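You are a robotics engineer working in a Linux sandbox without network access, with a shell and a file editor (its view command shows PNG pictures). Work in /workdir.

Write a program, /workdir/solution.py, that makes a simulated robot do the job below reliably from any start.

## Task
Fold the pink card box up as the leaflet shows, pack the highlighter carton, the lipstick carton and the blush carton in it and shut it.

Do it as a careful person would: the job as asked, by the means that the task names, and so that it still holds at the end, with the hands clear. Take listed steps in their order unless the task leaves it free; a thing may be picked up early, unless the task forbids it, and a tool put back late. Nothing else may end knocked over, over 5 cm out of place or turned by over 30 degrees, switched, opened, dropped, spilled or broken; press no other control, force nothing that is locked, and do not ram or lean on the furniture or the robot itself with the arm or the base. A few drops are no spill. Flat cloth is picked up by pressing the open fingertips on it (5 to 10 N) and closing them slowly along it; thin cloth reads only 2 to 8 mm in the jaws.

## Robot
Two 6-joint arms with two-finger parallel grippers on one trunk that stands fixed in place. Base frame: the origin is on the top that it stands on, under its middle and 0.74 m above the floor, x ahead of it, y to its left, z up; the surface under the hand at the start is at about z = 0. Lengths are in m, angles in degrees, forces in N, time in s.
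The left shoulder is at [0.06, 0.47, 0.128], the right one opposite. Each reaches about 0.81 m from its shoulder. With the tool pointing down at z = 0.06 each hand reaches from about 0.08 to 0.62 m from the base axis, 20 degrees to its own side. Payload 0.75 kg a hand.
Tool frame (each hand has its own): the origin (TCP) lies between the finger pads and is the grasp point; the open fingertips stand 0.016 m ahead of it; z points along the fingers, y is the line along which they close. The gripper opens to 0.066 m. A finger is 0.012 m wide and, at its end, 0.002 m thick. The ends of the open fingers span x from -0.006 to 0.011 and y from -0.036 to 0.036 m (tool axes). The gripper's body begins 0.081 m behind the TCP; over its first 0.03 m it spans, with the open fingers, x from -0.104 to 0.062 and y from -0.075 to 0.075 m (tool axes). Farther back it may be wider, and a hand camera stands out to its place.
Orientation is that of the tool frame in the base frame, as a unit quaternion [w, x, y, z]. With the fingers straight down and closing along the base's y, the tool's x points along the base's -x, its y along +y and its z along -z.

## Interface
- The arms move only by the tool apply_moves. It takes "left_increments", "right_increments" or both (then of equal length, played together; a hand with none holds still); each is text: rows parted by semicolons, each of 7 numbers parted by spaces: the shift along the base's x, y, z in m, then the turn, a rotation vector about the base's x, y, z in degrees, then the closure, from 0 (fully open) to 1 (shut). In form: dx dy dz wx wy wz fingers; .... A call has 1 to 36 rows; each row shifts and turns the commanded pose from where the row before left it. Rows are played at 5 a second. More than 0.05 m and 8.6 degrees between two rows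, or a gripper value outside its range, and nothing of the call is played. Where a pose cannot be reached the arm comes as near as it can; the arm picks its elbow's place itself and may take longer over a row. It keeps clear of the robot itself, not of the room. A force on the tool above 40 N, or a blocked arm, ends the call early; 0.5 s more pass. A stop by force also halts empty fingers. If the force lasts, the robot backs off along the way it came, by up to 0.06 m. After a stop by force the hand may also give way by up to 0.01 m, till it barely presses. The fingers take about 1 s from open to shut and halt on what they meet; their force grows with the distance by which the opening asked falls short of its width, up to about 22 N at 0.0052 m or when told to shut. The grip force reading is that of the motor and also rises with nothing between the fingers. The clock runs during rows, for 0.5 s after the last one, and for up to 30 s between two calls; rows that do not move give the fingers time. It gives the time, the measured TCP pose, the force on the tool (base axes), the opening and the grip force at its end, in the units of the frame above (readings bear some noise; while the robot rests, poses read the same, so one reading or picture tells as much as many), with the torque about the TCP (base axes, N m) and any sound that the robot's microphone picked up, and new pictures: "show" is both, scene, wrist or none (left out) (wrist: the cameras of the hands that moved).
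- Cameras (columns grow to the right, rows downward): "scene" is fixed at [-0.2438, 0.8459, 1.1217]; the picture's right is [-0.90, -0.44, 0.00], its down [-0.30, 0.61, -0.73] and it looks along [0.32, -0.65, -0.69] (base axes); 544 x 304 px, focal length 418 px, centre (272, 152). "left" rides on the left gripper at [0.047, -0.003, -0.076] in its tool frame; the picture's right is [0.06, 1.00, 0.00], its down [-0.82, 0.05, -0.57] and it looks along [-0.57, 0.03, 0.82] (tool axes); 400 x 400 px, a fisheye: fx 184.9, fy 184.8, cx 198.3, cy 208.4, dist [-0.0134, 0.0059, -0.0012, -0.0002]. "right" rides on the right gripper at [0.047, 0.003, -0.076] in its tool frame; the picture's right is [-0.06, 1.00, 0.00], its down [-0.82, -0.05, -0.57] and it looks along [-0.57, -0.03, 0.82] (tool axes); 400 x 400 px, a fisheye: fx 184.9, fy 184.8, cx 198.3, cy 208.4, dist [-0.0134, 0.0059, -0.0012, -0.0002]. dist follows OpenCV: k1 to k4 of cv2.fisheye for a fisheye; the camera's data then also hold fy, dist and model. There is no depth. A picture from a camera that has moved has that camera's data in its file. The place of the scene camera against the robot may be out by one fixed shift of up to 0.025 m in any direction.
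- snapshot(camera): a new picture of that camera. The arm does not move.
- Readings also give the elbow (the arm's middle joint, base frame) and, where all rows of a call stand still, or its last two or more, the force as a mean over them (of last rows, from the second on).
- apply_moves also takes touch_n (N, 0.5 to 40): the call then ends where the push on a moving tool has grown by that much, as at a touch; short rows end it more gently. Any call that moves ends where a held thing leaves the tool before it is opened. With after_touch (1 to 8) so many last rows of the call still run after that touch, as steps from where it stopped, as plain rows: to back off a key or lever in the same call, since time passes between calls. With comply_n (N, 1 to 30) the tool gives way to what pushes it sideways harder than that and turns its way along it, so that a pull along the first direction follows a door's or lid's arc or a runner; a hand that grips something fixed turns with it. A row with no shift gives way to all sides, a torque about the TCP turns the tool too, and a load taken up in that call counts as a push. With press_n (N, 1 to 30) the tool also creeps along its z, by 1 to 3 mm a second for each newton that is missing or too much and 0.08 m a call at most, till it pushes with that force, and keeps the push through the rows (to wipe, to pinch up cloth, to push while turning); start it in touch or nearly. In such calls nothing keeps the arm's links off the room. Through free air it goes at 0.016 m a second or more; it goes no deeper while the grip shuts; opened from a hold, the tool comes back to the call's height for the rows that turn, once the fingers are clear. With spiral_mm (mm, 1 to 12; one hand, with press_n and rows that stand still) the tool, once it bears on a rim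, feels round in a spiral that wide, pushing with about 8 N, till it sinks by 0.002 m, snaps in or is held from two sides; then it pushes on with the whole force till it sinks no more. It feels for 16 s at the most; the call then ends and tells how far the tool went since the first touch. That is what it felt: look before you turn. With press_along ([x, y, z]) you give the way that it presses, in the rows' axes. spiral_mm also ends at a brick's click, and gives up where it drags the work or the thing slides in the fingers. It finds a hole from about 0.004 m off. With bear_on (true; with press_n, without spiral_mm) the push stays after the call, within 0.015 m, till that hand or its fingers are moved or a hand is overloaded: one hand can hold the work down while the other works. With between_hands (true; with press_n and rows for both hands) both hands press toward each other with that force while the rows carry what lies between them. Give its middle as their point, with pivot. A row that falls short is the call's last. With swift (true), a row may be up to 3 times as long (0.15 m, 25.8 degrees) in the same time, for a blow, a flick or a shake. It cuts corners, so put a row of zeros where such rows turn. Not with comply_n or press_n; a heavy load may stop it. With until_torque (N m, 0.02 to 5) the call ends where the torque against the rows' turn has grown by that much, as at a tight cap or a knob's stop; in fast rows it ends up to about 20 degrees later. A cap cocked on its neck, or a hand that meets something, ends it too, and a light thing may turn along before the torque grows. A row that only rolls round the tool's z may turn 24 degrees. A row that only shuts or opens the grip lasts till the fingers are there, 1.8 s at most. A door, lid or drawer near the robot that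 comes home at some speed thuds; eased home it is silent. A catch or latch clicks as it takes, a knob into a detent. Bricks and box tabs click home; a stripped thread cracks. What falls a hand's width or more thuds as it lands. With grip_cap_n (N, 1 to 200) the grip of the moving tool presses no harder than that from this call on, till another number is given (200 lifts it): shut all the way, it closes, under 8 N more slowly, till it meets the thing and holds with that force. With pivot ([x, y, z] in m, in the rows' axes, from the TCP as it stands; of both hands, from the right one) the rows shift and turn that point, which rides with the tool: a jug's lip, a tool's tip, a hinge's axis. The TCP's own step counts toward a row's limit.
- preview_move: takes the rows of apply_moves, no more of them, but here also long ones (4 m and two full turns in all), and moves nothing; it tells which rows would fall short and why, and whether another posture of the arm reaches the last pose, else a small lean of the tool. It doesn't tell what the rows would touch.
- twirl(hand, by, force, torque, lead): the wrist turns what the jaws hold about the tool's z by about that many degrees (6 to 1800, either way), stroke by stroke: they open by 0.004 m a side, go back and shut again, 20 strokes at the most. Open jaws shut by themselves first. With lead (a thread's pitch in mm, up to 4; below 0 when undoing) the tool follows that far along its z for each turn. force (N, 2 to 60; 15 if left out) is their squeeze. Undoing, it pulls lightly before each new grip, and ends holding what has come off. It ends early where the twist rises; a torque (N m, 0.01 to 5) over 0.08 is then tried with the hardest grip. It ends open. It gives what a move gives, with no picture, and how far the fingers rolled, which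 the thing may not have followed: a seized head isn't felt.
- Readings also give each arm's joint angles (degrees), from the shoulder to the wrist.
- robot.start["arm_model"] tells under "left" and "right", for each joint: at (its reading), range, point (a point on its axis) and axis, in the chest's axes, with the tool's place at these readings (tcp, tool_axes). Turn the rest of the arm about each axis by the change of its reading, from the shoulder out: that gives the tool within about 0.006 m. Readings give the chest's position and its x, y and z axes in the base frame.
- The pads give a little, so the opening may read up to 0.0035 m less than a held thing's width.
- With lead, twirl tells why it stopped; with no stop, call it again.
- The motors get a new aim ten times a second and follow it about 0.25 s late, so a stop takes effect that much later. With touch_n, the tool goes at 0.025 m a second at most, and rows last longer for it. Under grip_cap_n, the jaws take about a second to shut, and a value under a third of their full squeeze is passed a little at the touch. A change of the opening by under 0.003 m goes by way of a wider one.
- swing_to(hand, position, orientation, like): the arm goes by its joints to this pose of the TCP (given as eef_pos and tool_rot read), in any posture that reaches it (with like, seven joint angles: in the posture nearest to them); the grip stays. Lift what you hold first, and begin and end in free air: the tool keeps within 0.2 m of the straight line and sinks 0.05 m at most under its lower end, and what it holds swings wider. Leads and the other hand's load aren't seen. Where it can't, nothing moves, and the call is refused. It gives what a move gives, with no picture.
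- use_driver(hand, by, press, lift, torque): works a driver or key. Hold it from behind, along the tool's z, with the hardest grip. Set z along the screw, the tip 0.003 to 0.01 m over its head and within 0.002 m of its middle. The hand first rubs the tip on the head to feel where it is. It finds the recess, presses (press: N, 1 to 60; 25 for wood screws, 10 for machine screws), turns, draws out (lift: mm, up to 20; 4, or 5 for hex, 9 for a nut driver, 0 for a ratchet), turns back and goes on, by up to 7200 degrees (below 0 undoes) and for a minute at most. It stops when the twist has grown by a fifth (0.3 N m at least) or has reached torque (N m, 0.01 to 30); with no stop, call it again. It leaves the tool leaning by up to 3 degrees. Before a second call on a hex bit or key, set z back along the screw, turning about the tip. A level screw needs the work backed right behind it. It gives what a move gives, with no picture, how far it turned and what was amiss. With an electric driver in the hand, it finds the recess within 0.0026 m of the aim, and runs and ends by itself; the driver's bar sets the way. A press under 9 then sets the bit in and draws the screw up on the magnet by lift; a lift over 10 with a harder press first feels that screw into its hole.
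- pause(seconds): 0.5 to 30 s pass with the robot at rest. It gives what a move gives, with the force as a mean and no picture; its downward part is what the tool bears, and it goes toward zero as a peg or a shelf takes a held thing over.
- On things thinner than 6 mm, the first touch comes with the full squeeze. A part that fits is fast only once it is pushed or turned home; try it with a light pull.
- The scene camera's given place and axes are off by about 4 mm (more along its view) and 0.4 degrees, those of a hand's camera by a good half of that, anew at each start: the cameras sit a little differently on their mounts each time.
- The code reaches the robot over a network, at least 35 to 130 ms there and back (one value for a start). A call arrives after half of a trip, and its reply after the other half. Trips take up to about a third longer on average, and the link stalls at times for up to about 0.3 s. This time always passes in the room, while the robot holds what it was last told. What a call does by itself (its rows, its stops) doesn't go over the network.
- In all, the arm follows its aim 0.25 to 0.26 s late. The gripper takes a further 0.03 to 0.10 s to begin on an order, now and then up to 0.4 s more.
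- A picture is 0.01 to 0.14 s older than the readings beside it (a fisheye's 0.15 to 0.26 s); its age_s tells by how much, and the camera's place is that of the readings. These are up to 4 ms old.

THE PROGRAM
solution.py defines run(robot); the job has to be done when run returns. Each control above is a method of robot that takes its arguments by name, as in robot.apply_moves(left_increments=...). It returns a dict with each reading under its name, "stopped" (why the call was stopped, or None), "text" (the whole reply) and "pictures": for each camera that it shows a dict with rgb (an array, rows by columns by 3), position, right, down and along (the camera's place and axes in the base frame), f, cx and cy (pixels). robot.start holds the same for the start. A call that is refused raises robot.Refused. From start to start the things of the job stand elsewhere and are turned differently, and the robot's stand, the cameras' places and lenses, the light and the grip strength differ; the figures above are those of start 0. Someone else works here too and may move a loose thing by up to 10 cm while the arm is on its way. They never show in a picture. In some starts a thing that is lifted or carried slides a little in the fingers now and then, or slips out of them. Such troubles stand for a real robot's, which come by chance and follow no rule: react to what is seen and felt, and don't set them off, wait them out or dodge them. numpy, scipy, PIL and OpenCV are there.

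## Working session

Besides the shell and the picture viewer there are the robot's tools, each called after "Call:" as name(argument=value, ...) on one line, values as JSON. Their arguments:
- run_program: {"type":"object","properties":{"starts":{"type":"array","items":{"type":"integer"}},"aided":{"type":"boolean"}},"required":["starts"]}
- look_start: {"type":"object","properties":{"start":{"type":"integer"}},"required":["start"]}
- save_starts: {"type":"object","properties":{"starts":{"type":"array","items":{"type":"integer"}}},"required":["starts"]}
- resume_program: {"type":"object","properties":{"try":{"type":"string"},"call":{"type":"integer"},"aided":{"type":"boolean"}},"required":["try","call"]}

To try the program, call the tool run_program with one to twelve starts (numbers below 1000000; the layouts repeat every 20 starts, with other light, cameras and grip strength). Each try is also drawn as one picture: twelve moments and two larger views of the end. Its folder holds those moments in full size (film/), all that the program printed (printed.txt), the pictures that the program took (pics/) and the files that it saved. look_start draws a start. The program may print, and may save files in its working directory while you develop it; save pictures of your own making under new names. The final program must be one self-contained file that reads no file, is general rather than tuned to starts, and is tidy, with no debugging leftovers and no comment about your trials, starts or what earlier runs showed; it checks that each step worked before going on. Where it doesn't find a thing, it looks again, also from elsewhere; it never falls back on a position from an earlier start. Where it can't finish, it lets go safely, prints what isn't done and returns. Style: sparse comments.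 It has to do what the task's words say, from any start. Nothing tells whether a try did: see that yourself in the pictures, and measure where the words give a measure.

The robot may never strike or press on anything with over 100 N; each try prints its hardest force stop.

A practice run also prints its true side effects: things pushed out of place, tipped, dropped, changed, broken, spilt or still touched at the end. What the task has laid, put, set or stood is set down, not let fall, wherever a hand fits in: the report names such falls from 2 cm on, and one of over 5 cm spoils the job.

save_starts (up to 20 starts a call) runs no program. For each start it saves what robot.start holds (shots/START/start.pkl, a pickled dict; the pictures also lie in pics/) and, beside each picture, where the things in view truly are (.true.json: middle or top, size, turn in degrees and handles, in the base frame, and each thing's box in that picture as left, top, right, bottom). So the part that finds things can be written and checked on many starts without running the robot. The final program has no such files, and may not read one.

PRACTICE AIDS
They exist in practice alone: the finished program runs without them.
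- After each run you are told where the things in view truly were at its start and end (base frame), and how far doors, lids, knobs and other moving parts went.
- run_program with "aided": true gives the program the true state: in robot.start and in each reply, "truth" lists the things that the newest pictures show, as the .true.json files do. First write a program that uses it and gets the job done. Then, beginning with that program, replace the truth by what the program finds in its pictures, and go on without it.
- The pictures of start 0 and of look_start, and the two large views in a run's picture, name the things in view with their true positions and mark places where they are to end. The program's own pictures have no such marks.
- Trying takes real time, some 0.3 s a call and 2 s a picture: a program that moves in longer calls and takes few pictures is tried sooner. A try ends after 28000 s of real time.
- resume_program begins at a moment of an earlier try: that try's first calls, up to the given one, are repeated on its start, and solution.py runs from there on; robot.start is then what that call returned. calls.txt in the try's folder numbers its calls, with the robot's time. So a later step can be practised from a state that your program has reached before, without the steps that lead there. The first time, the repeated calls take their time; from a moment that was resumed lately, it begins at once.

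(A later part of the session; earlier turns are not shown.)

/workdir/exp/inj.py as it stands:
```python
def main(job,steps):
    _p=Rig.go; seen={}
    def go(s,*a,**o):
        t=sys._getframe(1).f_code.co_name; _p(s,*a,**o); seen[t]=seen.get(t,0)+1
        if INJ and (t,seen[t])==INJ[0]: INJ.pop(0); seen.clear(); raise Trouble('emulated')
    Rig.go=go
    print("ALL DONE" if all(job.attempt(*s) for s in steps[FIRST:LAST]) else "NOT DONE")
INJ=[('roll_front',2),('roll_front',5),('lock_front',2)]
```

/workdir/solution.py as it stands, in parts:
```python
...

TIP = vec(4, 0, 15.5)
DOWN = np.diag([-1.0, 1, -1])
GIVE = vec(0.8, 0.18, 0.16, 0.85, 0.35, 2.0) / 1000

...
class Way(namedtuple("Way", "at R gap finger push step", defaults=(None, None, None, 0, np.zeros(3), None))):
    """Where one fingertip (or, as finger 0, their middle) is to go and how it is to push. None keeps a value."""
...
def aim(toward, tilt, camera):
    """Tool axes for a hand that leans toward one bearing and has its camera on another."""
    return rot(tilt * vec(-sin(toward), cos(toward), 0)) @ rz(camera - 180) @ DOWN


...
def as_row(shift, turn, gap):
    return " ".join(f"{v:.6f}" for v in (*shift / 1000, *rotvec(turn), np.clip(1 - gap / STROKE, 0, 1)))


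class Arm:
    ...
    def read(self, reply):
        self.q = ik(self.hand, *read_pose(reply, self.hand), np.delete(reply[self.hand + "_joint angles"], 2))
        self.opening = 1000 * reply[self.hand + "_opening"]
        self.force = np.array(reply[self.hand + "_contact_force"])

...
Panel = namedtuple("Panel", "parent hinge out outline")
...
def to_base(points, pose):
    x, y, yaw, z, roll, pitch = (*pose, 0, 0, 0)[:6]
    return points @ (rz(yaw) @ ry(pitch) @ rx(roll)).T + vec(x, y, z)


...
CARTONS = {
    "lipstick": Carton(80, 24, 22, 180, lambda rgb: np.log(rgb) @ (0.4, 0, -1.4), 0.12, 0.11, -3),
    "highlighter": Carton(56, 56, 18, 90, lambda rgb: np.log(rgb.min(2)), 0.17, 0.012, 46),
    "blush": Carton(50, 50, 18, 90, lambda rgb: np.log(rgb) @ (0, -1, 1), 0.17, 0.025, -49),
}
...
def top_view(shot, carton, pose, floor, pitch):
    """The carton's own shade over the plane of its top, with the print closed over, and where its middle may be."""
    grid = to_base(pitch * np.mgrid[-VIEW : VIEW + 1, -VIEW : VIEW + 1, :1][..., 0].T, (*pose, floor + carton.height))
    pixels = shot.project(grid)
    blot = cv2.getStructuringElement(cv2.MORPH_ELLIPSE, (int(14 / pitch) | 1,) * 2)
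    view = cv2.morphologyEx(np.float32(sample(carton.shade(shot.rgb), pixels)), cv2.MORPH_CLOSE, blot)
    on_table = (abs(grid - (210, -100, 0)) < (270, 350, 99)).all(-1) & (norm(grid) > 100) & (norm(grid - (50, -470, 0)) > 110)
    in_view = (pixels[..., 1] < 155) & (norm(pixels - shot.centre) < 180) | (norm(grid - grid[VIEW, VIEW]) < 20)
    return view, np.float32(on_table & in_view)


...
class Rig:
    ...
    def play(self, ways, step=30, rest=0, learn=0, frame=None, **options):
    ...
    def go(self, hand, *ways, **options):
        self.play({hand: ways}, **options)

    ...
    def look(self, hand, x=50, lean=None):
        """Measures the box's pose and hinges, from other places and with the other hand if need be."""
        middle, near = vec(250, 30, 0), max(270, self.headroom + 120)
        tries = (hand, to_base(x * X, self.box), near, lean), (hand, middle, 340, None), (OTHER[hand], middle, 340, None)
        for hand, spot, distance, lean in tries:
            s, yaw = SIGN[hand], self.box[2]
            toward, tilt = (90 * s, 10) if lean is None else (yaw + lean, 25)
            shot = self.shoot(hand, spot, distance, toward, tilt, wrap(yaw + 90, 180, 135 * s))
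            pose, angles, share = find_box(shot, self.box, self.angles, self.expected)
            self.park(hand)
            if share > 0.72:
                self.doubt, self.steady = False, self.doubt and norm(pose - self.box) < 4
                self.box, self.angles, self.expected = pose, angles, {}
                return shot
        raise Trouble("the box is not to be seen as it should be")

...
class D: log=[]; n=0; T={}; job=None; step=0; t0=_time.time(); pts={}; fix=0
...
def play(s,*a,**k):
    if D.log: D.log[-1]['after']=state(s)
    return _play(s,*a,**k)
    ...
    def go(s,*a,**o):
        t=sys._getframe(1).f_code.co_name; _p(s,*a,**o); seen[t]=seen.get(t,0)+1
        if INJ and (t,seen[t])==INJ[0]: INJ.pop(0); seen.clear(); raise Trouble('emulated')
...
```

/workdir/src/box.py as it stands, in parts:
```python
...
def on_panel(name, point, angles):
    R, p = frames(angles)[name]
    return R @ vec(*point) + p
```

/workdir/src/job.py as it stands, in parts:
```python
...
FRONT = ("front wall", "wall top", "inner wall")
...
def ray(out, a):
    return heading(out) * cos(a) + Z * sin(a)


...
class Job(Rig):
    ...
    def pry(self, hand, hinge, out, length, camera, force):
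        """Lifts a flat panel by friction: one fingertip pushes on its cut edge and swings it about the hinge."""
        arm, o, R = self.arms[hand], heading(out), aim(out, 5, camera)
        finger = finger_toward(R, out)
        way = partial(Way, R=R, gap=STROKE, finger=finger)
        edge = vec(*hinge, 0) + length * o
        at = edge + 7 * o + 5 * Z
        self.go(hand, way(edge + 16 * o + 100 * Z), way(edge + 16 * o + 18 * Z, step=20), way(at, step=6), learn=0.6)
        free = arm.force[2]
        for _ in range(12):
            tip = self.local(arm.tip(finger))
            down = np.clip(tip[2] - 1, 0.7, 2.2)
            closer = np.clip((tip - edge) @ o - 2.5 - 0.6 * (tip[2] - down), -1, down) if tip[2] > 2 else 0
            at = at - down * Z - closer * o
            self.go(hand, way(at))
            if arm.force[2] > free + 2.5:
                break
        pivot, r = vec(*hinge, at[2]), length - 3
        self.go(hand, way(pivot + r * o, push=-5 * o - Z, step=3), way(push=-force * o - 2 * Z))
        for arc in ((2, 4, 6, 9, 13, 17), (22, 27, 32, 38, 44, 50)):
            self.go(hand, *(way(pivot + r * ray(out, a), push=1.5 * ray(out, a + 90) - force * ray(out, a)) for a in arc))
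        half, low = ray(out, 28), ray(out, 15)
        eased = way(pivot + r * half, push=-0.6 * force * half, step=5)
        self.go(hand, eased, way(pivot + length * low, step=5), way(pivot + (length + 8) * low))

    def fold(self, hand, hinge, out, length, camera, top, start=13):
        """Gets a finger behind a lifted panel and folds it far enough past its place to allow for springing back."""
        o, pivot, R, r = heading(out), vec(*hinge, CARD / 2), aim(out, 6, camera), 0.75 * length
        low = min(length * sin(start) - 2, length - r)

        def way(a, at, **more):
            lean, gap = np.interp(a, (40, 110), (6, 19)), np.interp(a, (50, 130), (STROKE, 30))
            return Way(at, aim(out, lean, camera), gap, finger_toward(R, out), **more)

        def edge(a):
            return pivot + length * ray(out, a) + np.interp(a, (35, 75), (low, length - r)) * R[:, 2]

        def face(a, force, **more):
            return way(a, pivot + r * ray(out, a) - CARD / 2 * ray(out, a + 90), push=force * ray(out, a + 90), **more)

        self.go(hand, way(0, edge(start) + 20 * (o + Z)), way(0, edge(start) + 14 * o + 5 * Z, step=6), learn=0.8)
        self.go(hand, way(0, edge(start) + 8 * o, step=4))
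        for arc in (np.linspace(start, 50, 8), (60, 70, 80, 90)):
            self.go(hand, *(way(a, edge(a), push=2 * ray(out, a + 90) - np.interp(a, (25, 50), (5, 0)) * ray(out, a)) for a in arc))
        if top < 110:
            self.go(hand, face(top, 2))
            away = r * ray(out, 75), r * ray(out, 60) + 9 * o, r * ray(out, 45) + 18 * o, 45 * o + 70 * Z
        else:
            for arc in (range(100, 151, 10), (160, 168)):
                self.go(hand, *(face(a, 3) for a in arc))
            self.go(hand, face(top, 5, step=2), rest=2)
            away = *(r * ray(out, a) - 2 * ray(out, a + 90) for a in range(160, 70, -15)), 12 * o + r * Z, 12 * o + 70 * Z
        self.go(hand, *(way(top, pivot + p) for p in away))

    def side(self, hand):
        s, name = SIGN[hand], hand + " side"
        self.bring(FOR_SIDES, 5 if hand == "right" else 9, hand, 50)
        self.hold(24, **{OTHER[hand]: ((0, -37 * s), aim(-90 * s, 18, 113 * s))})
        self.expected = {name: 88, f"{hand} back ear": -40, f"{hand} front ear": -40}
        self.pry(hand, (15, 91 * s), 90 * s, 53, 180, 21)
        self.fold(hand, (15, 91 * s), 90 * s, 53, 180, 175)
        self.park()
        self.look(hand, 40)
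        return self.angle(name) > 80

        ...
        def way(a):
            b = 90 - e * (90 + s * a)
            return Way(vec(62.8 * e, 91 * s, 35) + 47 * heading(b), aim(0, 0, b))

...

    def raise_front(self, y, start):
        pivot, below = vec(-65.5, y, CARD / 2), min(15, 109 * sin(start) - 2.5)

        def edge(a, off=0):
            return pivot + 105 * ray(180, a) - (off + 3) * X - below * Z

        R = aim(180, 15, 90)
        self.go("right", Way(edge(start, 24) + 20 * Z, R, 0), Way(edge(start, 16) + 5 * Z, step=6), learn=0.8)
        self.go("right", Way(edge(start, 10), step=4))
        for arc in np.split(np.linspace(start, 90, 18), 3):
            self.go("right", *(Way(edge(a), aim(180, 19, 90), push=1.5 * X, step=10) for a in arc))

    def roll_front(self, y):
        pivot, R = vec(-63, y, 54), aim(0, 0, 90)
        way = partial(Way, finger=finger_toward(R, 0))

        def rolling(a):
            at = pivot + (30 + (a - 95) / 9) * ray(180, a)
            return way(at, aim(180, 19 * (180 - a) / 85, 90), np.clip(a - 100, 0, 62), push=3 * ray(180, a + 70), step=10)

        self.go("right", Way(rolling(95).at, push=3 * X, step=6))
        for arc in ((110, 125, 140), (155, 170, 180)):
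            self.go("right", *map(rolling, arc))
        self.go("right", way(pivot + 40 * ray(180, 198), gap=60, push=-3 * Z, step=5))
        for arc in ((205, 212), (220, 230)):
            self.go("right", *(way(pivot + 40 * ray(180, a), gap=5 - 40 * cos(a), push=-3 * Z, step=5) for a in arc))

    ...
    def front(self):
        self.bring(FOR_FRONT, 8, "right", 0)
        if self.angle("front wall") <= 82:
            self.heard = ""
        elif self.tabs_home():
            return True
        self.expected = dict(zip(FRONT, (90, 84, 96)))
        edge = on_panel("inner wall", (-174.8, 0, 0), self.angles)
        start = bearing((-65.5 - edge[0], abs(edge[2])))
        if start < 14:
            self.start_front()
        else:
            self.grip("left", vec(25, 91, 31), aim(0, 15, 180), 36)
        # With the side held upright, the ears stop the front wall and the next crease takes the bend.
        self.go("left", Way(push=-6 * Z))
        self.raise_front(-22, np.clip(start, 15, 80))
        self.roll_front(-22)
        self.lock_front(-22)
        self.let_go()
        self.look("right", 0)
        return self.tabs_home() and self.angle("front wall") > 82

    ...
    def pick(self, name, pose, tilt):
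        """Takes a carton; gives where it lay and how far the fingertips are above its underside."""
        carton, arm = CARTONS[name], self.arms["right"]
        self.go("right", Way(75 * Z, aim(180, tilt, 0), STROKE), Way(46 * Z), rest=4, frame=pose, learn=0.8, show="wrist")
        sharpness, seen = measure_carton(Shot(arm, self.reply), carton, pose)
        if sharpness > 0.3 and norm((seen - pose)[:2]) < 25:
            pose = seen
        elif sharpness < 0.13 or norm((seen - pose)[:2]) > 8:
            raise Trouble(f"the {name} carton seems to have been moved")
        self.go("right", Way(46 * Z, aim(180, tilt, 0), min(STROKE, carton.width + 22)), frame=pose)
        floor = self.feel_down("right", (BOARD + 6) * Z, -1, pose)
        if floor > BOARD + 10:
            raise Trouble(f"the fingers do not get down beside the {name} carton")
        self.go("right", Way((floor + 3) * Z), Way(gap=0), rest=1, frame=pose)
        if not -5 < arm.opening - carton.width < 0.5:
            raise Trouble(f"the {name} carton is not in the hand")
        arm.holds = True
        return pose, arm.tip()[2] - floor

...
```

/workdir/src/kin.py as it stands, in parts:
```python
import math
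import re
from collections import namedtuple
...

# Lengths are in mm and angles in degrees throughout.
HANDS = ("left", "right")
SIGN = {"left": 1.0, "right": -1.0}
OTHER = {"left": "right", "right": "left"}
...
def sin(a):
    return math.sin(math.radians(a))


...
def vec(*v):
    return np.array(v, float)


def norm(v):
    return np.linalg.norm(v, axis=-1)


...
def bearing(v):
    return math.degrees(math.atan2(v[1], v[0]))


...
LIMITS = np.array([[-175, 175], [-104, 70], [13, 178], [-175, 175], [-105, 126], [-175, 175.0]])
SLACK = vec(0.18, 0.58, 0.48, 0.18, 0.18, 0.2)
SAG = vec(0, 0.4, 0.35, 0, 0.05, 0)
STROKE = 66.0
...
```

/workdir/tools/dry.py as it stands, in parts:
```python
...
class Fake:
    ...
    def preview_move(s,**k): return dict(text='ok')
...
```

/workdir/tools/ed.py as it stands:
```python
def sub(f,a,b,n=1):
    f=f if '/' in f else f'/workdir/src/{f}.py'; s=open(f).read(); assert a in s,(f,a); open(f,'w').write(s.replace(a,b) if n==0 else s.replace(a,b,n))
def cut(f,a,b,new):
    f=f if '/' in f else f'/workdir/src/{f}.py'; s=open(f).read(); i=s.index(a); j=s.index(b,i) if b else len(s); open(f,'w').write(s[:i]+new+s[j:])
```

```bash
cd /workdir && cat > /tmp/e.py <<'E'
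from ed import *
sub('job','def raise_front(self, y, start):','def raise_front(self, y, start, length):')
sub('job','min(15, 109 * sin(start) - 2.5)','min(15, length * sin(start) - 4)')
sub('job','pivot + 105 * ray(180, a)','pivot + length * ray(180, a)')
sub('job','def roll_front(self, y):','def roll_front(self, y, lever):')
sub('job','at = pivot + (30 + (a - 95) / 9) * ray(180, a)','at = pivot + np.interp(a, (95, 155, 180), (lever, 36.7, 39.4)) * ray(180, a)')
sub('job','''        edge = on_panel("inner wall", (-174.8, 0, 0), self.angles)
        start = bearing((-65.5 - edge[0], abs(edge[2])))
''','''        curled = sum(map(self.angle, FRONT)) > 95
        name, length, lever = ("front wall", 52, 8) if curled else ("inner wall", 105, 30)
        edge = on_panel(name, (-65.5 - length, 0, 0), self.angles)
        start = bearing((-65.5 - edge[0], edge[2]))
''')
sub('job','np.clip(start, 15, 80))','np.clip(start, 15, 80), length)')
sub('job','self.roll_front(-22)','self.roll_front(-22, lever)')
E
./py /tmp/e.py; sed -i "s/^INJ=.*/INJ=[('roll_front',5),('lock_front',2)]/" exp/inj.py;  ./mk 045_start221:126 5-5 inj
```

```text
steps 5 6
```

Call:
resume_program(try="045_start221", call=126, aided=true)

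```text
start 221: the program ran to its end; ended at 548 s after 69 calls; force stops 0; side effects: none; picture: runs/048_start221/film.png
truly, at the start (base frame, m): pink card box middle [0.165, -0.074, 0.001], turned -75.0 degrees; highlighter carton middle [0.281, -0.303, 0.017], turned 101.0 degrees; pink card box inside top [0.167, -0.074, 0.003], turned -75.0 degrees; lipstick carton middle [0.193, -0.311, 0.019], turned 90.0 degrees; blush carton middle [0.106, -0.319, 0.017], turned 87.0 degrees; pink card box lid middle [0.339, -0.028, 0.001], turned to -0.0 degrees (shut 90.0, open 0.0); pink card box back wall middle [0.254, -0.051, 0.001], turned to -0.0 degrees (shut 90.0, open 0.0); pink card box left lid wing middle [0.314, 0.076, 0.001], turned to 0.0 degrees (shut 90.0, open 0.0); pink card box left back ear middle [0.223, 0.063, 0.001], turned to 0.0 degrees (shut 90.0, open 0.0); pink card box lid flap middle [0.419, -0.006, 0.001], turned to 0.0 degrees (shut 90.0, open 0.0); pink card box right lid wing middle [0.369, -0.13, 0.001], turned to 0.0 degrees (shut 90.0, open 0.0); pink card box left side middle [0.135, 0.039, 0.001], turned to -0.0 degrees (shut 90.0, open 0.0); pink card box right back ear middle [0.284, -0.164, 0.001], turned to 0.0 degrees (shut 90.0, open 0.0); white wash cloth middle [0.305, -0.492, 0.019], its own corners [[0.378, -0.444, 0.003], [0.371, -0.555, 0.003], [0.236, -0.451, 0.003], [0.378, -0.417, 0.013]], 36% lying open; pink card box right side middle [0.196, -0.188, 0.001], turned to -0.0 degrees (shut 90.0, open 0.0); pink card box front wall middle [0.076, -0.098, 0.001], turned to -0.0 degrees (shut 90.0, open 0.0)
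truly, at the end (base frame, m): pink card box middle [0.271, 0.049, 0.001], turned -17.0 degrees; highlighter carton middle [0.281, -0.303, 0.017], turned 101.0 degrees; pink card box inside top [0.271, 0.051, 0.003], turned -17.0 degrees; lipstick carton middle [0.193, -0.311, 0.019], turned 90.0 degrees; blush carton middle [0.106, -0.319, 0.017], turned 87.0 degrees; pink card box left lid wing middle [0.223, 0.255, 0.002], turned to 1.3 degrees (shut 90.0, open 0.0); narrow work board middle [0.193, -0.311, 0.004], turned 95.0 degrees; pink card box lid middle [0.324, 0.221, 0.001], turned to -0.0 degrees (shut 90.0, open 0.0); pink card box lid flap middle [0.349, 0.3, 0.001], turned to 0.1 degrees (shut 90.0, open 0.0); pink card box left back ear middle [0.23, 0.129, 0.027], turned to 86.1 degrees (shut 90.0, open 0.0); pink card box back wall middle [0.298, 0.137, 0.001], turned to -0.0 degrees (shut 90.0, open 0.0); pink card box right back ear middle [0.35, 0.092, 0.028], turned to 85.8 degrees (shut 90.0, open 0.0); pink card box right lid wing middle [0.427, 0.192, 0.001], turned to 0.3 degrees (shut 90.0, open 0.0); pink card box left side middle [0.184, 0.076, 0.028], turned to 90.8 degrees (shut 90.0, open 0.0); white wash cloth middle [0.305, -0.492, 0.019], its own corners [[0.378, -0.444, 0.003], [0.371, -0.555, 0.003], [0.236, -0.451, 0.003], [0.378, -0.417, 0.013]], 36% lying open; pink card box wall top middle [0.252, -0.011, 0.054], turned to 84.5 degrees (shut 90.0, open 0.0)
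truly, parts that move: pink card box lid turns from 90 (shut) to 0 (open) degrees: -0 at the start, -0.1 to 0.1 on the way, -0 at the end; pink card box back wall turns from 90 (shut) to 0 (open) degrees: -0 at the start, -1.2 to 0.2 on the way, -0 at the end; pink card box left lid wing turns from 90 (shut) to 0 (open) degrees: 0 at the start, 0 to 1.3 on the way, 1.3 at the end; pink card box left back ear turns from 90 (shut) to 0 (open) degrees: 0 at the start, 0 to 86.2 on the way, 86.1 at the end; pink card box lid flap turns from 90 (shut) to 0 (open) degrees: 0 at the start, 0 to 0.1 on the way, 0.1 at the end; pink card box right lid wing turns from 90 (shut) to 0 (open) degrees: 0 at the start, 0 to 0.4 on the way, 0.3 at the end; pink card box left side turns from 90 (shut) to 0 (open) degrees: -0 at the start, -0 to 91.2 on the way, 90.8 at the end; pink card box right back ear turns from 90 (shut) to 0 (open) degrees: 0 at the start, 0 to 86.2 on the way, 85.8 at the end
```

```bash
cd /workdir && ./pr 048_start221 210 | grep -a -v -E 'feel_down|set_down|swing_home' | sed -E 's/e\[[^]]*\] //' | tail -n +22 | head -70
```

```text
While rolling over and locking the front wall: emulated
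#145 let_go |r[-48 -22 34] F[1 0 0]  iw=20 rfe=90
#146 park |r[-318 -94 170] F[4 -2 0]  lfe=87 fw=50 iw=10 wt=55 rfe=86
#147 let_go |l[24 89 32] F[0 0 -3]  
#148 park |l[219 79 169] F[-1 -1 -2]  
== 5 rolling over and locking the front wall t=440
#149 shoot |r[-30 -49 176] F[-9 2 -3]  rs=88
  find_box [270.1  51.3  72.6] err [1.1 1.3 0.6] share 0.95 rs=87(88) rbe=88(86) rfe=88(86) ls=87(89) lbe=88(86) lfe=94(87) fw=51(50) wt=95(55) iw=93(10)
#150 park |r[-317 -93 171] F[5 -2 1]  
#151 grip |l[35 91 80] F[4 3 1]  
#152 grip |l[26 92 29] F[1 0 2] o1.3  
#153 front |l[26 91 29] F[0 -1 10] o1.3  
#154 raise_front |r[-119 -22 31] F[-6 0 0]  
#155 raise_front |r[-112 -23 27] F[-6 1 1]  
#156 raise_front |r[-92 -22 34] F[-8 1 1]  pink(270 50 1 73/0) fw=62
#157 raise_front |r[-80 -22 39] F[-7 1 2]  fw=76 rfe=88
#158 raise_front |r[-68 -22 40] F[-8 1 1]  fw=89 lfe=90
#159 roll_front |r[-62 -21 60] F[1 0 -4]  pink(272 52 1 74/0) fw=84
#160 roll_front |r[-40 -22 74] F[-9 1 0]  wt=63 fw=78
#161 roll_front |r[-24 -21 55] F[-8 2 1]  wt=85 iw=16 fw=82
#162 roll_front |r[-24 -22 45] F[2 0 7]  wt=87 iw=26 fw=84
#163 roll_front |r[-29 -21 36] F[2 -1 6]  pink(270 49 1 72/0) wt=97 fw=89 rfe=91 rs=90
#164 roll_front |r[-36 -22 24] F[9 -1 3]  iw=46
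#165 lock_front |r[-35 -22 14] F[-8 1 1]  iw=52
#166 lock_front |r[-60 -24 15] F[9 -1 3] o7.3  pink(271 52 1 73/0) iw=108 wt=72
While rolling over and locking the front wall: emulated
#167 let_go |r[-62 -24 13] F[7 -1 0]  iw=99 wt=80
#168 park |r[-320 -90 170] F[3 -3 0]  
#169 let_go |l[24 89 31] F[0 -1 -4]  pink(270 50 1 73/0)
#170 park |l[215 78 168] F[-1 -1 -4]  
== 5 rolling over and locking the front wall t=489
#171 shoot |r[-30 -52 173] F[-10 2 -3]  
  find_box [271.1  50.7  73. ] err [ 1.1  0.7 -0. ] share 0.99 rs=87(89) rbe=88(86) rfe=88(90) ls=87(90) lbe=88(86) lfe=94(90) fw=89(90) wt=78(81) iw=96(98)
#172 park |r[-320 -91 171] F[4 -2 0]  
#173 grip |l[36 89 80] F[3 3 0]  
#174 grip |l[26 91 29] F[1 1 2] o1.3  
#175 front |l[26 91 29] F[1 3 6] o1.3  
#176 raise_front |r[-93 -22 42] F[-5 0 1]  iw=97
#177 raise_front |r[-87 -22 38] F[-7 1 0]  wt=82
#178 raise_front |r[-75 -21 38] F[-6 0 -2]  
#179 raise_front |r[-71 -21 38] F[-7 1 0]  
#180 raise_front |r[-68 -21 39] F[-6 1 -1]  
#181 roll_front |r[-63 -21 57] F[-1 0 -4] ['heard: click, click'] pink(272 52 4 74/2)
#182 roll_front |r[-39 -20 73] F[-7 2 -2]  pink(272 52 3 74/1)
#183 roll_front |r[-24 -21 53] F[-9 2 0]  
#184 roll_front |r[-25 -21 40] F[1 0 2]  
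#185 roll_front |r[-29 -23 32] F[1 -1 1]  
#186 roll_front |r[-38 -22 20] F[7 -1 0]  
#187 lock_front |r[-37 -22 11] F[-9 1 0]  pink(271 51 2 73/1)
#188 lock_front |r[-60 -22 9] F[12 -1 0] o7.0  pink(271 51 1 73/0) wt=84
#189 lock_front |r[-62 -22 8] F[8 -1 -1]  iw=95
#190 let_go |r[-62 -22 9] F[8 -1 -1]  
#191 park |r[-319 -88 168] F[5 -3 0]  
#192 let_go |l[24 89 32] F[-1 -1 -3]  pink(271 49 1 73/0)
#193 park |l[218 79 169] F[0 0 -2]  
#194 shoot |r[-31 -49 175] F[-10 2 -4]  
  find_box [271.6  50.6  73. ] err [0.6 1.6 0. ] share 0.99 rs=87(89) rbe=88(86) rfe=88(90) ls=87(91) lbe=88(86) lfe=94(90) fw=89(90) wt=63(84) iw=96(95)
#195 park |r[-318 -86 171] F[5 -3 1]  
== -> True
ALL DONE
t=548 real 319
```

```bash
cd /workdir; cp -r src keep/src_048; ./mk final; wc solution.py; awk 'length>120 {print FILENAME":"FNR": "length}' src/{kin,arm,box,see,rig,job}.py | tr '\n' ' '; which black ruff flake8 pyflakes pylint pycodestyle; python3 -m pyflakes solution.py; awk 'length>120' solution.py
```

```text
 1243  7431 57374 solution.py
src/arm.py:105: 129 src/box.py:31: 125 src/see.py:61: 122 src/see.py:113: 121 src/see.py:243: 126 src/rig.py:85: 126 src/rig.py:153: 121 src/rig.py:178: 128 src/job.py:94: 122 src/job.py:117: 132 src/job.py:125: 122 src/job.py:201: 122 src/job.py:338: 122             n = math.ceil(max(1, norm(shift) / (way.step or step), norm(turn) / 6.5, abs(widen) / 9, norm(way.push - push0) / 4))
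            panels[f"{hand} {end} ear"] = Panel(hand + " side", (62.8 * e, 0), 90 - 90 * e, [(x * e, y * s) for x, y in ear])
    sides = [np.linspace(a, b, math.ceil(norm(b - a) / spacing), False) for a, b in zip(corners, np.roll(corners, -1, 0))]
    return found, (at + offset[:, None] * normal)[found], normal[found], (found & visible).sum() / max(visible.sum(), 40)
    on_table = (abs(grid - (210, -100, 0)) < (270, 350, 99)).all(-1) & (norm(grid) > 100) & (norm(grid - (50, -470, 0)) > 110)
        return "fall short" not in self.robot.preview_move(**{hand + "_increments": as_row(p - p0, R @ R0.T, STROKE)})["text"]
        tries = (hand, to_base(x * X, self.box), near, lean), (hand, middle, 340, None), (OTHER[hand], middle, 340, None)
        self.play({h: [Way(at + 12 * Z, step=20), Way(at, step=5), Way(push=-0.7 * force * Z)] for h, (at, _) in spots.items()})
            self.go(hand, *(way(pivot + r * ray(out, a), push=1.5 * ray(out, a + 90) - force * ray(out, a)) for a in arc))
            self.go(hand, *(way(a, edge(a), push=2 * ray(out, a + 90) - np.interp(a, (25, 50), (5, 0)) * ray(out, a)) for a in arc))
            away = *(r * ray(out, a) - 2 * ray(out, a + 90) for a in range(160, 70, -15)), 12 * o + r * Z, 12 * o + 70 * Z
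            return way(at, aim(180, 19 * (180 - a) / 85, 90), np.clip(a - 100, 0, 62), push=3 * ray(180, a + 70), step=10)
        self.go("right", Way(75 * Z, aim(180, tilt, 0), STROKE), Way(46 * Z), rest=4, frame=pose, learn=0.8, show="wrist")which: no black in (/usr/local/sbin:/usr/local/bin:/usr/sbin:/usr/bin:/sbin:/bin)
which: no ruff in (/usr/local/sbin:/usr/local/bin:/usr/sbin:/usr/bin:/sbin:/bin)
which: no flake8 in (/usr/local/sbin:/usr/local/bin:/usr/sbin:/usr/bin:/sbin:/bin)
which: no pyflakes in (/usr/local/sbin:/usr/local/bin:/usr/sbin:/usr/bin:/sbin:/bin)
which: no pylint in (/usr/local/sbin:/usr/local/bin:/usr/sbin:/usr/bin:/sbin:/bin)
which: no pycodestyle in (/usr/local/sbin:/usr/local/bin:/usr/sbin:/usr/bin:/sbin:/bin)
python3.13: No module named pyflakes
```

```bash
cd /workdir && ./mk >/dev/null && ./py tools/dry.py 3 v | grep -v real > /tmp/before.txt; cat > /tmp/e.py <<'E'
from ed import *
sub('kin','import math\n','''"""Folds the flat card box as its leaflet shows, packs the three cartons in it and shuts it.

Lengths are in mm and angles in degrees throughout.
"""

import math
''')
sub('kin','# Lengths are in mm and angles in degrees throughout.\nHANDS','HANDS')
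sub('arm','\nTIP = vec(4','\n\nTIP = vec(4')
s=open('src/kin.py').read().rstrip('\n')+'\n'; open('src/kin.py','w').write(s)
for f in ('arm','box','see','rig','job'):
    s='\n\n'+open(f'src/{f}.py').read().strip('\n')+'\n'; open(f'src/{f}.py','w').write(s)
sub('arm','''            n = math.ceil(max(1, norm(shift) / (way.step or step), norm(turn) / 6.5, abs(widen) / 9, norm(way.push - push0) / 4))
''','''            needs = norm(shift) / (way.step or step), norm(turn) / 6.5, abs(widen) / 9, norm(way.push - push0) / 4
            n = math.ceil(max(1, *needs))
''')
sub('box','''            panels[f"{hand} {end} ear"] = Panel(hand + " side", (62.8 * e, 0), 90 - 90 * e, [(x * e, y * s) for x, y in ear])
''','''            outline = [(x * e, y * s) for x, y in ear]
            panels[f"{hand} {end} ear"] = Panel(hand + " side", (62.8 * e, 0), 90 - 90 * e, outline)
''')
sub('see','''    sides = [np.linspace(a, b, math.ceil(norm(b - a) / spacing), False) for a, b in zip(corners, np.roll(corners, -1, 0))]
''','''    ends = zip(corners, np.roll(corners, -1, 0))
    sides = [np.linspace(a, b, math.ceil(norm(b - a) / spacing), False) for a, b in ends]
''')
sub('see','''    return found, (at + offset[:, None] * normal)[found], normal[found], (found & visible).sum() / max(visible.sum(), 40)
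''','''    share = (found & visible).sum() / max(visible.sum(), 40)
    return found, (at + offset[:, None] * normal)[found], normal[found], share
''')
sub('see','''    on_table = (abs(grid - (210, -100, 0)) < (270, 350, 99)).all(-1) & (norm(grid) > 100) & (norm(grid - (50, -470, 0)) > 110)
''','''    on_table = (abs(grid - (210, -100, 0)) < (270, 350, 99)).all(-1)
    off_robot = (norm(grid) > 100) & (norm(grid - (50, -470, 0)) > 110)
''')
sub('see','np.float32(on_table & in_view)','np.float32(on_table & off_robot & in_view)')
sub('rig','''        return "fall short" not in self.robot.preview_move(**{hand + "_increments": as_row(p - p0, R @ R0.T, STROKE)})["text"]
''','''        preview = self.robot.preview_move(**{hand + "_increments": as_row(p - p0, R @ R0.T, STROKE)})
        return "fall short" not in preview["text"]
''')
sub('rig','''        middle, near = vec(250, 30, 0), max(270, self.headroom + 120)
        tries = (hand, to_base(x * X, self.box), near, lean), (hand, middle, 340, None), (OTHER[hand], middle, 340, None)
        for hand, spot, distance, lean in tries:
''','''        near, far = (to_base(x * X, self.box), max(270, self.headroom + 120), lean), (vec(250, 30, 0), 340, None)
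        for hand, (spot, distance, lean) in ((hand, near), (hand, far), (OTHER[hand], far)):
''')
sub('rig','''        self.play({h: [Way(at + 12 * Z, step=20), Way(at, step=5), Way(push=-0.7 * force * Z)] for h, (at, _) in spots.items()})
''','''        press = Way(push=-0.7 * force * Z)
        self.play({h: [Way(at + 12 * Z, step=20), Way(at, step=5), press] for h, (at, _) in spots.items()})
''')
sub('job','''        for arc in ((2, 4, 6, 9, 13, 17), (22, 27, 32, 38, 44, 50)):
            self.go(hand, *(way(pivot + r * ray(out, a), push=1.5 * ray(out, a + 90) - force * ray(out, a)) for a in arc))
        half, low = ray(out, 28), ray(out, 15)
''','''        for arc in ((2, 4, 6, 9, 13, 17), (22, 27, 32, 38, 44, 50)):
            self.go(hand, *(way(pivot + r * spoke(a), push=1.5 * spoke(a + 90) - force * spoke(a)) for a in arc))
        half, low = spoke(28), spoke(15)
''')
sub('job','''        way = partial(Way, R=R, gap=STROKE, finger=finger)
''','''        way, spoke = partial(Way, R=R, gap=STROKE, finger=finger), partial(ray, out)
''')
s=open('src/job.py').read(); i=s.index('    def fold('); j=s.index('    def side(')
b=s[i:j].replace('ray(out, ','spoke(').replace('        low = min(length * sin(start) - 2, length - r)\n','        spoke, low = partial(ray, out), min(length * sin(start) - 2, length - r)\n')
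b=b.replace('''        def face(''','''        def lift(a):
            return way(a, edge(a), push=2 * spoke(a + 90) - np.interp(a, (25, 50), (5, 0)) * spoke(a))

        def face(''').replace('*(way(a, edge(a), push=2 * spoke(a + 90) - np.interp(a, (25, 50), (5, 0)) * spoke(a)) for a in arc)','*map(lift, arc)')
open('src/job.py','w').write(s[:i]+b+s[j:])
sub('job','''            return way(at, aim(180, 19 * (180 - a) / 85, 90), np.clip(a - 100, 0, 62), push=3 * ray(180, a + 70), step=10)
''','''            lean, gap = 19 * (180 - a) / 85, np.clip(a - 100, 0, 62)
            return way(at, aim(180, lean, 90), gap, push=3 * ray(180, a + 70), step=10)
''')
sub('job','''        self.go("right", Way(75 * Z, aim(180, tilt, 0), STROKE), Way(46 * Z), rest=4, frame=pose, learn=0.8, show="wrist")
''','''        self.go("right", Way(75 * Z, R, STROKE), Way(46 * Z), rest=4, frame=pose, learn=0.8, show="wrist")
''')
sub('job','''        carton, arm = CARTONS[name], self.arms["right"]
''','''        carton, arm, R = CARTONS[name], self.arms["right"], aim(180, tilt, 0)
''')
sub('job','Way(46 * Z, aim(180, tilt, 0), min(','Way(46 * Z, R, min(')
sub('kin','SLACK = vec','# Per joint: how far friction lets it trail, and how far it hangs under its own weight.\nSLACK = vec')
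sub('arm','GIVE = vec','# Per joint: how far it yields to a torque, in degrees per N mm.\nGIVE = vec')
E
./py /tmp/e.py; ./mk >/dev/null && ./py tools/dry.py 3 v | grep -v real > /tmp/after.txt; wc -l /tmp/after.txt; cmp /tmp/before.txt /tmp/after.txt && echo same; ./mk final; awk 'length>120' solution.py; cat > /tmp/u.py <<'E'
import ast,collections,re
s=open('solution.py').read(); t=ast.parse(s); words=collections.Counter(re.findall(r'\w+',s))
for n in ast.walk(t):
    if isinstance(n,(ast.FunctionDef,ast.ClassDef)) and words[n.name]<2: print('unused',n.name)
    if isinstance(n,ast.alias) and words[n.asname or n.name]<2: print('unused import',n.name)
    if isinstance(n,ast.Name) and isinstance(n.ctx,ast.Store) and words[n.id]<2: print('unused',n.id)
    if isinstance(n,ast.FunctionDef):
        st={x.id for x in ast.walk(n) if isinstance(x,ast.Name) and isinstance(x.ctx,ast.Store)}|{a.arg for a in n.args.args}; ld={x.id for x in ast.walk(n) if isinstance(x,ast.Name) and isinstance(x.ctx,ast.Load)}
        if st-ld-{'_','self'}: print(n.name,st-ld)
E
python3 /tmp/u.py; grep -n '#' solution.py
```

```text
488 /tmp/after.txt
same
unused run
76:# ---------------------------------------------------------------- arms
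81:# Per joint: how far friction lets it trail, and how far it hangs under its own weight.
135:# Per joint: how far it yields to a torque, in degrees per N mm.
259:# ---------------------------------------------------------------- the box
260:# Box frame: x runs from the middle of the base toward the lid, y to the left.
315:# ---------------------------------------------------------------- pictures
540:# ---------------------------------------------------------------- cartons
542:# edge and ink are the least sharpness and print that count; place is the carton's y in the box.
601:# ---------------------------------------------------------------- moving and looking
606:# Sideways offset from the blank, lean bearing, tilt and camera bearing, for the left hand.
649:                # Card that only brushes both fingers also counts as held.
672:            # A straight elbow may buckle either way; curling the whole arm bends it the right way.
804:# ---------------------------------------------------------------- the job
806:# Poses of the box (x, y, yaw) at which the hands can do each fold, and a clear route for turning it between them.
1049:        # With the side held upright, the ears stop the front wall and the next crease takes the bend.
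1063:        # The flap keeps some spring: that is what holds the lid shut.
1166:            # It has slid or turned in the fingers; a light grip lets it settle flat.
1180:        # Close to its own shoulder the hand has room only if it leans away.
1214:        # The front finger curls the flap in while the rear one stays on the lid.
```

```bash
cd /workdir && ./mk final && cp solution.py keep/final_049.py && cp -r src keep/src_049
```

```text
(no output)
```

Call:
run_program(starts=[300,301,302,303,304,305,306,307,308,309,310,311])

```text
start 300: the program ran to its end; ended at 1006 s after 404 calls; force stops 0; side effects: none; picture: runs/049_start300/film.png
truly, at the start (base frame, m): pink card box middle [0.155, -0.057, 0.001], turned -113.0 degrees; highlighter carton middle [0.01, -0.301, 0.017], turned -92.0 degrees; pink card box inside top [0.157, -0.058, 0.003], turned -113.0 degrees; lipstick carton middle [0.097, -0.313, 0.019], turned -103.0 degrees; blush carton middle [0.184, -0.324, 0.017], turned -106.0 degrees; white wash cloth middle [0.305, -0.492, 0.019], its own corners [[0.378, -0.444, 0.003], [0.371, -0.555, 0.003], [0.236, -0.451, 0.003], [0.378, -0.417, 0.013]], 36% lying open; pink card box right lid wing middle [0.282, -0.227, 0.001], turned to 0.0 degrees (shut 90.0, open 0.0); pink card box lid flap middle [0.397, -0.16, 0.001], turned to 0.0 degrees (shut 90.0, open 0.0); pink card box right back ear middle [0.194, -0.201, 0.001], turned to 0.0 degrees (shut 90.0, open 0.0); narrow work board middle [0.097, -0.313, 0.004], turned -98.0 degrees; pink card box lid middle [0.32, -0.127, 0.001], turned to -0.0 degrees (shut 90.0, open 0.0); lilac tray middle [0.44, -0.755, 0.018], turned -90.0 degrees
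truly, at the end (base frame, m): pink card box inside top [0.244, 0.03, 0.003], turned -9.0 degrees; pink card box back wall middle [0.254, 0.094, 0.028], turned to 87.7 degrees (shut 90.0, open 0.0); narrow work board middle [0.097, -0.312, 0.004], turned -98.0 degrees; pink card box wall top middle [0.234, -0.034, 0.054], turned to 83.8 degrees (shut 90.0, open 0.0); white wash cloth middle [0.305, -0.492, 0.019], its own corners [[0.378, -0.444, 0.003], [0.371, -0.555, 0.003], [0.236, -0.451, 0.003], [0.378, -0.417, 0.013]], 36% lying open; pink card box lid middle [0.244, 0.034, 0.052], turned to 93.6 degrees (shut 90.0, open 0.0); pink card box front wall middle [0.233, -0.037, 0.028], turned to 89.5 degrees (shut 90.0, open 0.0); pink card box inner wall middle [0.234, -0.031, 0.029], turned to 95.3 degrees (shut 90.0, open 0.0); pink card box lid flap middle [0.235, -0.027, 0.029], turned to 86.3 degrees (shut 90.0, open 0.0); pink card box left lid wing middle [0.157, 0.045, 0.033], turned to 89.1 degrees (shut 90.0, open 0.0); pink card box left side middle [0.153, 0.042, 0.028], turned to 89.5 degrees (shut 90.0, open 0.0); pink card box right side middle [0.334, 0.014, 0.028], turned to 89.5 degrees (shut 90.0, open 0.0); box leaflet middle [0.58, -0.009, 0.133], turned -84.0 degrees
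truly, parts that move: pink card box right lid wing turns from 90 (shut) to 0 (open) degrees: 0 at the start, 0 to 172 on the way, 89.3 at the end; pink card box lid flap turns from 90 (shut) to 0 (open) degrees: 0 at the start, 0 to 107 on the way, 86.3 at the end; pink card box right back ear turns from 90 (shut) to 0 (open) degrees: 0 at the start, -80.4 to 162 on the way, 89.5 at the end; pink card box lid turns from 90 (shut) to 0 (open) degrees: -0 at the start, -2.8 to 93.6 on the way, 93.6 at the end; pink card box back wall turns from 90 (shut) to 0 (open) degrees: -0 at the start, -1.2 to 87.7 on the way, 87.7 at the end; pink card box right side turns from 90 (shut) to 0 (open) degrees: -0 at the start, -0 to 163.1 on the way, 89.5 at the end; pink card box left lid wing turns from 90 (shut) to 0 (open) degrees: 0 at the start, 0 to 172 on the way, 89.1 at the end; pink card box right front ear turns from 90 (shut) to 0 (open) degrees: -0 at the start, -78.9 to 162.7 on the way, 89.6 at the end
The box is folded, packed and shut.

start 301: the program ran to its end; ended at 948 s after 376 calls; force stops 0; side effects: none; picture: runs/049_start301/film.png
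truly, at the start (base frame, m): pink card box middle [0.165, -0.074, 0.001], turned -75.0 degrees; highlighter carton middle [0.281, -0.303, 0.017], turned 101.0 degrees; pink card box inside top [0.167, -0.074, 0.003], turned -75.0 degrees; lipstick carton middle [0.193, -0.311, 0.019], turned 90.0 degrees; blush carton middle [0.106, -0.319, 0.017], turned 87.0 degrees; pink card box lid middle [0.339, -0.028, 0.001], turned to -0.0 degrees (shut 90.0, open 0.0); pink card box back wall middle [0.254, -0.051, 0.001], turned to -0.0 degrees (shut 90.0, open 0.0); pink card box left lid wing middle [0.314, 0.076, 0.001], turned to 0.0 degrees (shut 90.0, open 0.0); pink card box left back ear middle [0.223, 0.063, 0.001], turned to 0.0 degrees (shut 90.0, open 0.0); pink card box lid flap middle [0.419, -0.006, 0.001], turned to 0.0 degrees (shut 90.0, open 0.0); pink card box right lid wing middle [0.369, -0.13, 0.001], turned to 0.0 degrees (shut 90.0, open 0.0); pink card box left side middle [0.135, 0.039, 0.001], turned to -0.0 degrees (shut 90.0, open 0.0); pink card box right back ear middle [0.284, -0.164, 0.001], turned to 0.0 degrees (shut 90.0, open 0.0); pink card box right side middle [0.196, -0.188, 0.001], turned to -0.0 degrees (shut 90.0, open 0.0); white wash cloth middle [0.305, -0.492, 0.019], its own corners [[0.378, -0.444, 0.003], [0.371, -0.555, 0.003], [0.236, -0.451, 0.003], [0.378, -0.417, 0.013]], 36% lying open; pink card box front wall middle [0.076, -0.098, 0.001], turned to -0.0 degrees (shut 90.0, open 0.0)
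truly, at the end (base frame, m): pink card box inside top [0.241, 0.024, 0.003], turned -10.0 degrees; narrow work board middle [0.193, -0.311, 0.004], turned 95.0 degrees; pink card box back wall middle [0.253, 0.088, 0.028], turned to 87.6 degrees (shut 90.0, open 0.0); white wash cloth middle [0.305, -0.492, 0.019], its own corners [[0.378, -0.444, 0.003], [0.371, -0.555, 0.003], [0.236, -0.451, 0.003], [0.378, -0.417, 0.013]], 36% lying open; pink card box wall top middle [0.23, -0.04, 0.054], turned to 83.8 degrees (shut 90.0, open 0.0); pink card box lid middle [0.242, 0.029, 0.054], turned to 92.2 degrees (shut 90.0, open 0.0); pink card box front wall middle [0.23, -0.043, 0.028], turned to 89.5 degrees (shut 90.0, open 0.0); pink card box inner wall middle [0.231, -0.037, 0.029], turned to 95.4 degrees (shut 90.0, open 0.0); pink card box lid flap middle [0.232, -0.033, 0.032], turned to 87.6 degrees (shut 90.0, open 0.0); pink card box left lid wing middle [0.155, 0.04, 0.034], turned to 89.0 degrees (shut 90.0, open 0.0); pink card box left side middle [0.151, 0.038, 0.028], turned to 89.9 degrees (shut 90.0, open 0.0); pink card box right side middle [0.331, 0.007, 0.028], turned to 89.8 degrees (shut 90.0, open 0.0); box leaflet middle [0.589, 0.019, 0.133], turned -94.0 degrees
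truly, parts that move: pink card box lid turns from 90 (shut) to 0 (open) degrees: -0 at the start, -2.4 to 92.2 on the way, 92.2 at the end; pink card box back wall turns from 90 (shut) to 0 (open) degrees: -0 at the start, -1.2 to 87.6 on the way, 87.6 at the end; pink card box left lid wing turns from 90 (shut) to 0 (open) degrees: 0 at the start, 0 to 172 on the way, 89 at the end; pink card box left back ear turns from 90 (shut) to 0 (open) degrees: 0 at the start, -80.4 to 161.5 on the way, 89.5 at the end; pink card box lid flap turns from 90 (shut) to 0 (open) degrees: 0 at the start, 0 to 104.4 on the way, 87.6 at the end; pink card box right lid wing turns from 90 (shut) to 0 (open) degrees: 0 at the start, 0 to 171.3 on the way, 89.1 at the end; pink card box left side turns from 90 (shut) to 0 (open) degrees: -0 at the start, -0 to 163.4 on the way, 89.9 at the end; pink card box right back ear turns from 90 (shut) to 0 (open) degrees: 0 at the start, -80.4 to 162.1 on the way, 89.5 at the end
While packing the lipstick carton: the lipstick carton seems to have been moved
The box is folded, packed and shut.

start 302: the program ran to its end; ended at 954 s after 365 calls; force stops 0; side effects: none; picture: runs/049_start302/film.png
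truly, at the start (base frame, m): pink card box middle [0.192, -0.033, 0.001], turned -98.0 degrees; highlighter carton middle [0.066, -0.263, 0.017], turned -83.0 degrees; pink card box inside top [0.194, -0.034, 0.003], turned -98.0 degrees; lipstick carton middle [0.154, -0.261, 0.019], turned -94.0 degrees; blush carton middle [0.242, -0.259, 0.017], turned -97.0 degrees; white wash cloth middle [0.305, -0.442, 0.019], its own corners [[0.378, -0.394, 0.003], [0.371, -0.505, 0.003], [0.236, -0.401, 0.003], [0.378, -0.367, 0.013]], 36% lying open; narrow work board middle [0.154, -0.261, 0.004], turned -89.0 degrees; lilac tray middle [0.44, -0.705, 0.018], turned -90.0 degrees; pink card box right lid wing middle [0.358, -0.165, 0.001], turned to 0.0 degrees (shut 90.0, open 0.0); pink card box right back ear middle [0.266, -0.162, 0.001], turned to 0.0 degrees (shut 90.0, open 0.0); white tray middle [0.125, -0.662, 0.018], turned -90.0 degrees
truly, at the end (base frame, m): pink card box inside top [0.24, 0.023, 0.003], turned -10.0 degrees; narrow work board middle [0.154, -0.261, 0.004], turned -89.0 degrees; white wash cloth middle [0.305, -0.442, 0.019], its own corners [[0.378, -0.394, 0.003], [0.371, -0.505, 0.003], [0.236, -0.401, 0.003], [0.378, -0.367, 0.013]], 36% lying open; pink card box back wall middle [0.251, 0.087, 0.028], turned to 87.7 degrees (shut 90.0, open 0.0); pink card box wall top middle [0.229, -0.041, 0.054], turned to 83.6 degrees (shut 90.0, open 0.0); pink card box lid middle [0.241, 0.027, 0.053], turned to 93.0 degrees (shut 90.0, open 0.0); pink card box front wall middle [0.229, -0.044, 0.028], turned to 89.5 degrees (shut 90.0, open 0.0); pink card box inner wall middle [0.23, -0.038, 0.029], turned to 95.5 degrees (shut 90.0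, open 0.0); pink card box lid flap middle [0.23, -0.034, 0.03], turned to 86.8 degrees (shut 90.0, open 0.0); pink card box left lid wing middle [0.154, 0.039, 0.033], turned to 90.0 degrees (shut 90.0, open 0.0); pink card box left side middle [0.15, 0.036, 0.028], turned to 89.7 degrees (shut 90.0, open 0.0); pink card box right side middle [0.33, 0.006, 0.028], turned to 89.8 degrees (shut 90.0, open 0.0); box leaflet middle [0.591, -0.028, 0.133], turned -86.0 degrees
truly, parts that move: pink card box right lid wing turns from 90 (shut) to 0 (open) degrees: 0 at the start, 0 to 172 on the way, 90.5 at the end; pink card box right back ear turns from 90 (shut) to 0 (open) degrees: 0 at the start, -80.4 to 161.9 on the way, 89.5 at the end; pink card box right side turns from 90 (shut) to 0 (open) degrees: -0 at the start, -0 to 163.4 on the way, 89.8 at the end; pink card box right front ear turns from 90 (shut) to 0 (open) degrees: -0 at the start, -79.8 to 162.9 on the way, 89.6 at the end; pink card box back wall turns from 90 (shut) to 0 (open) degrees: -0 at the start, -1.2 to 87.7 on the way, 87.7 at the end; pink card box lid turns from 90 (shut) to 0 (open) degrees: -0 at the start, -4.1 to 93 on the way, 93 at the end; pink card box lid flap turns from 90 (shut) to 0 (open) degrees: 0 at the start, 0 to 102.4 on the way, 86.8 at the end; pink card box front wall turns from 90 (shut) to 0 (open) degrees: -0 at the start, -0.1 to 90.5 on the way, 89.5 at the end
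The box is folded, packed and shut.

start 303: the program ran to its end; ended at 967 s after 388 calls; force stops 0; side effects: none; picture: runs/049_start303/film.png
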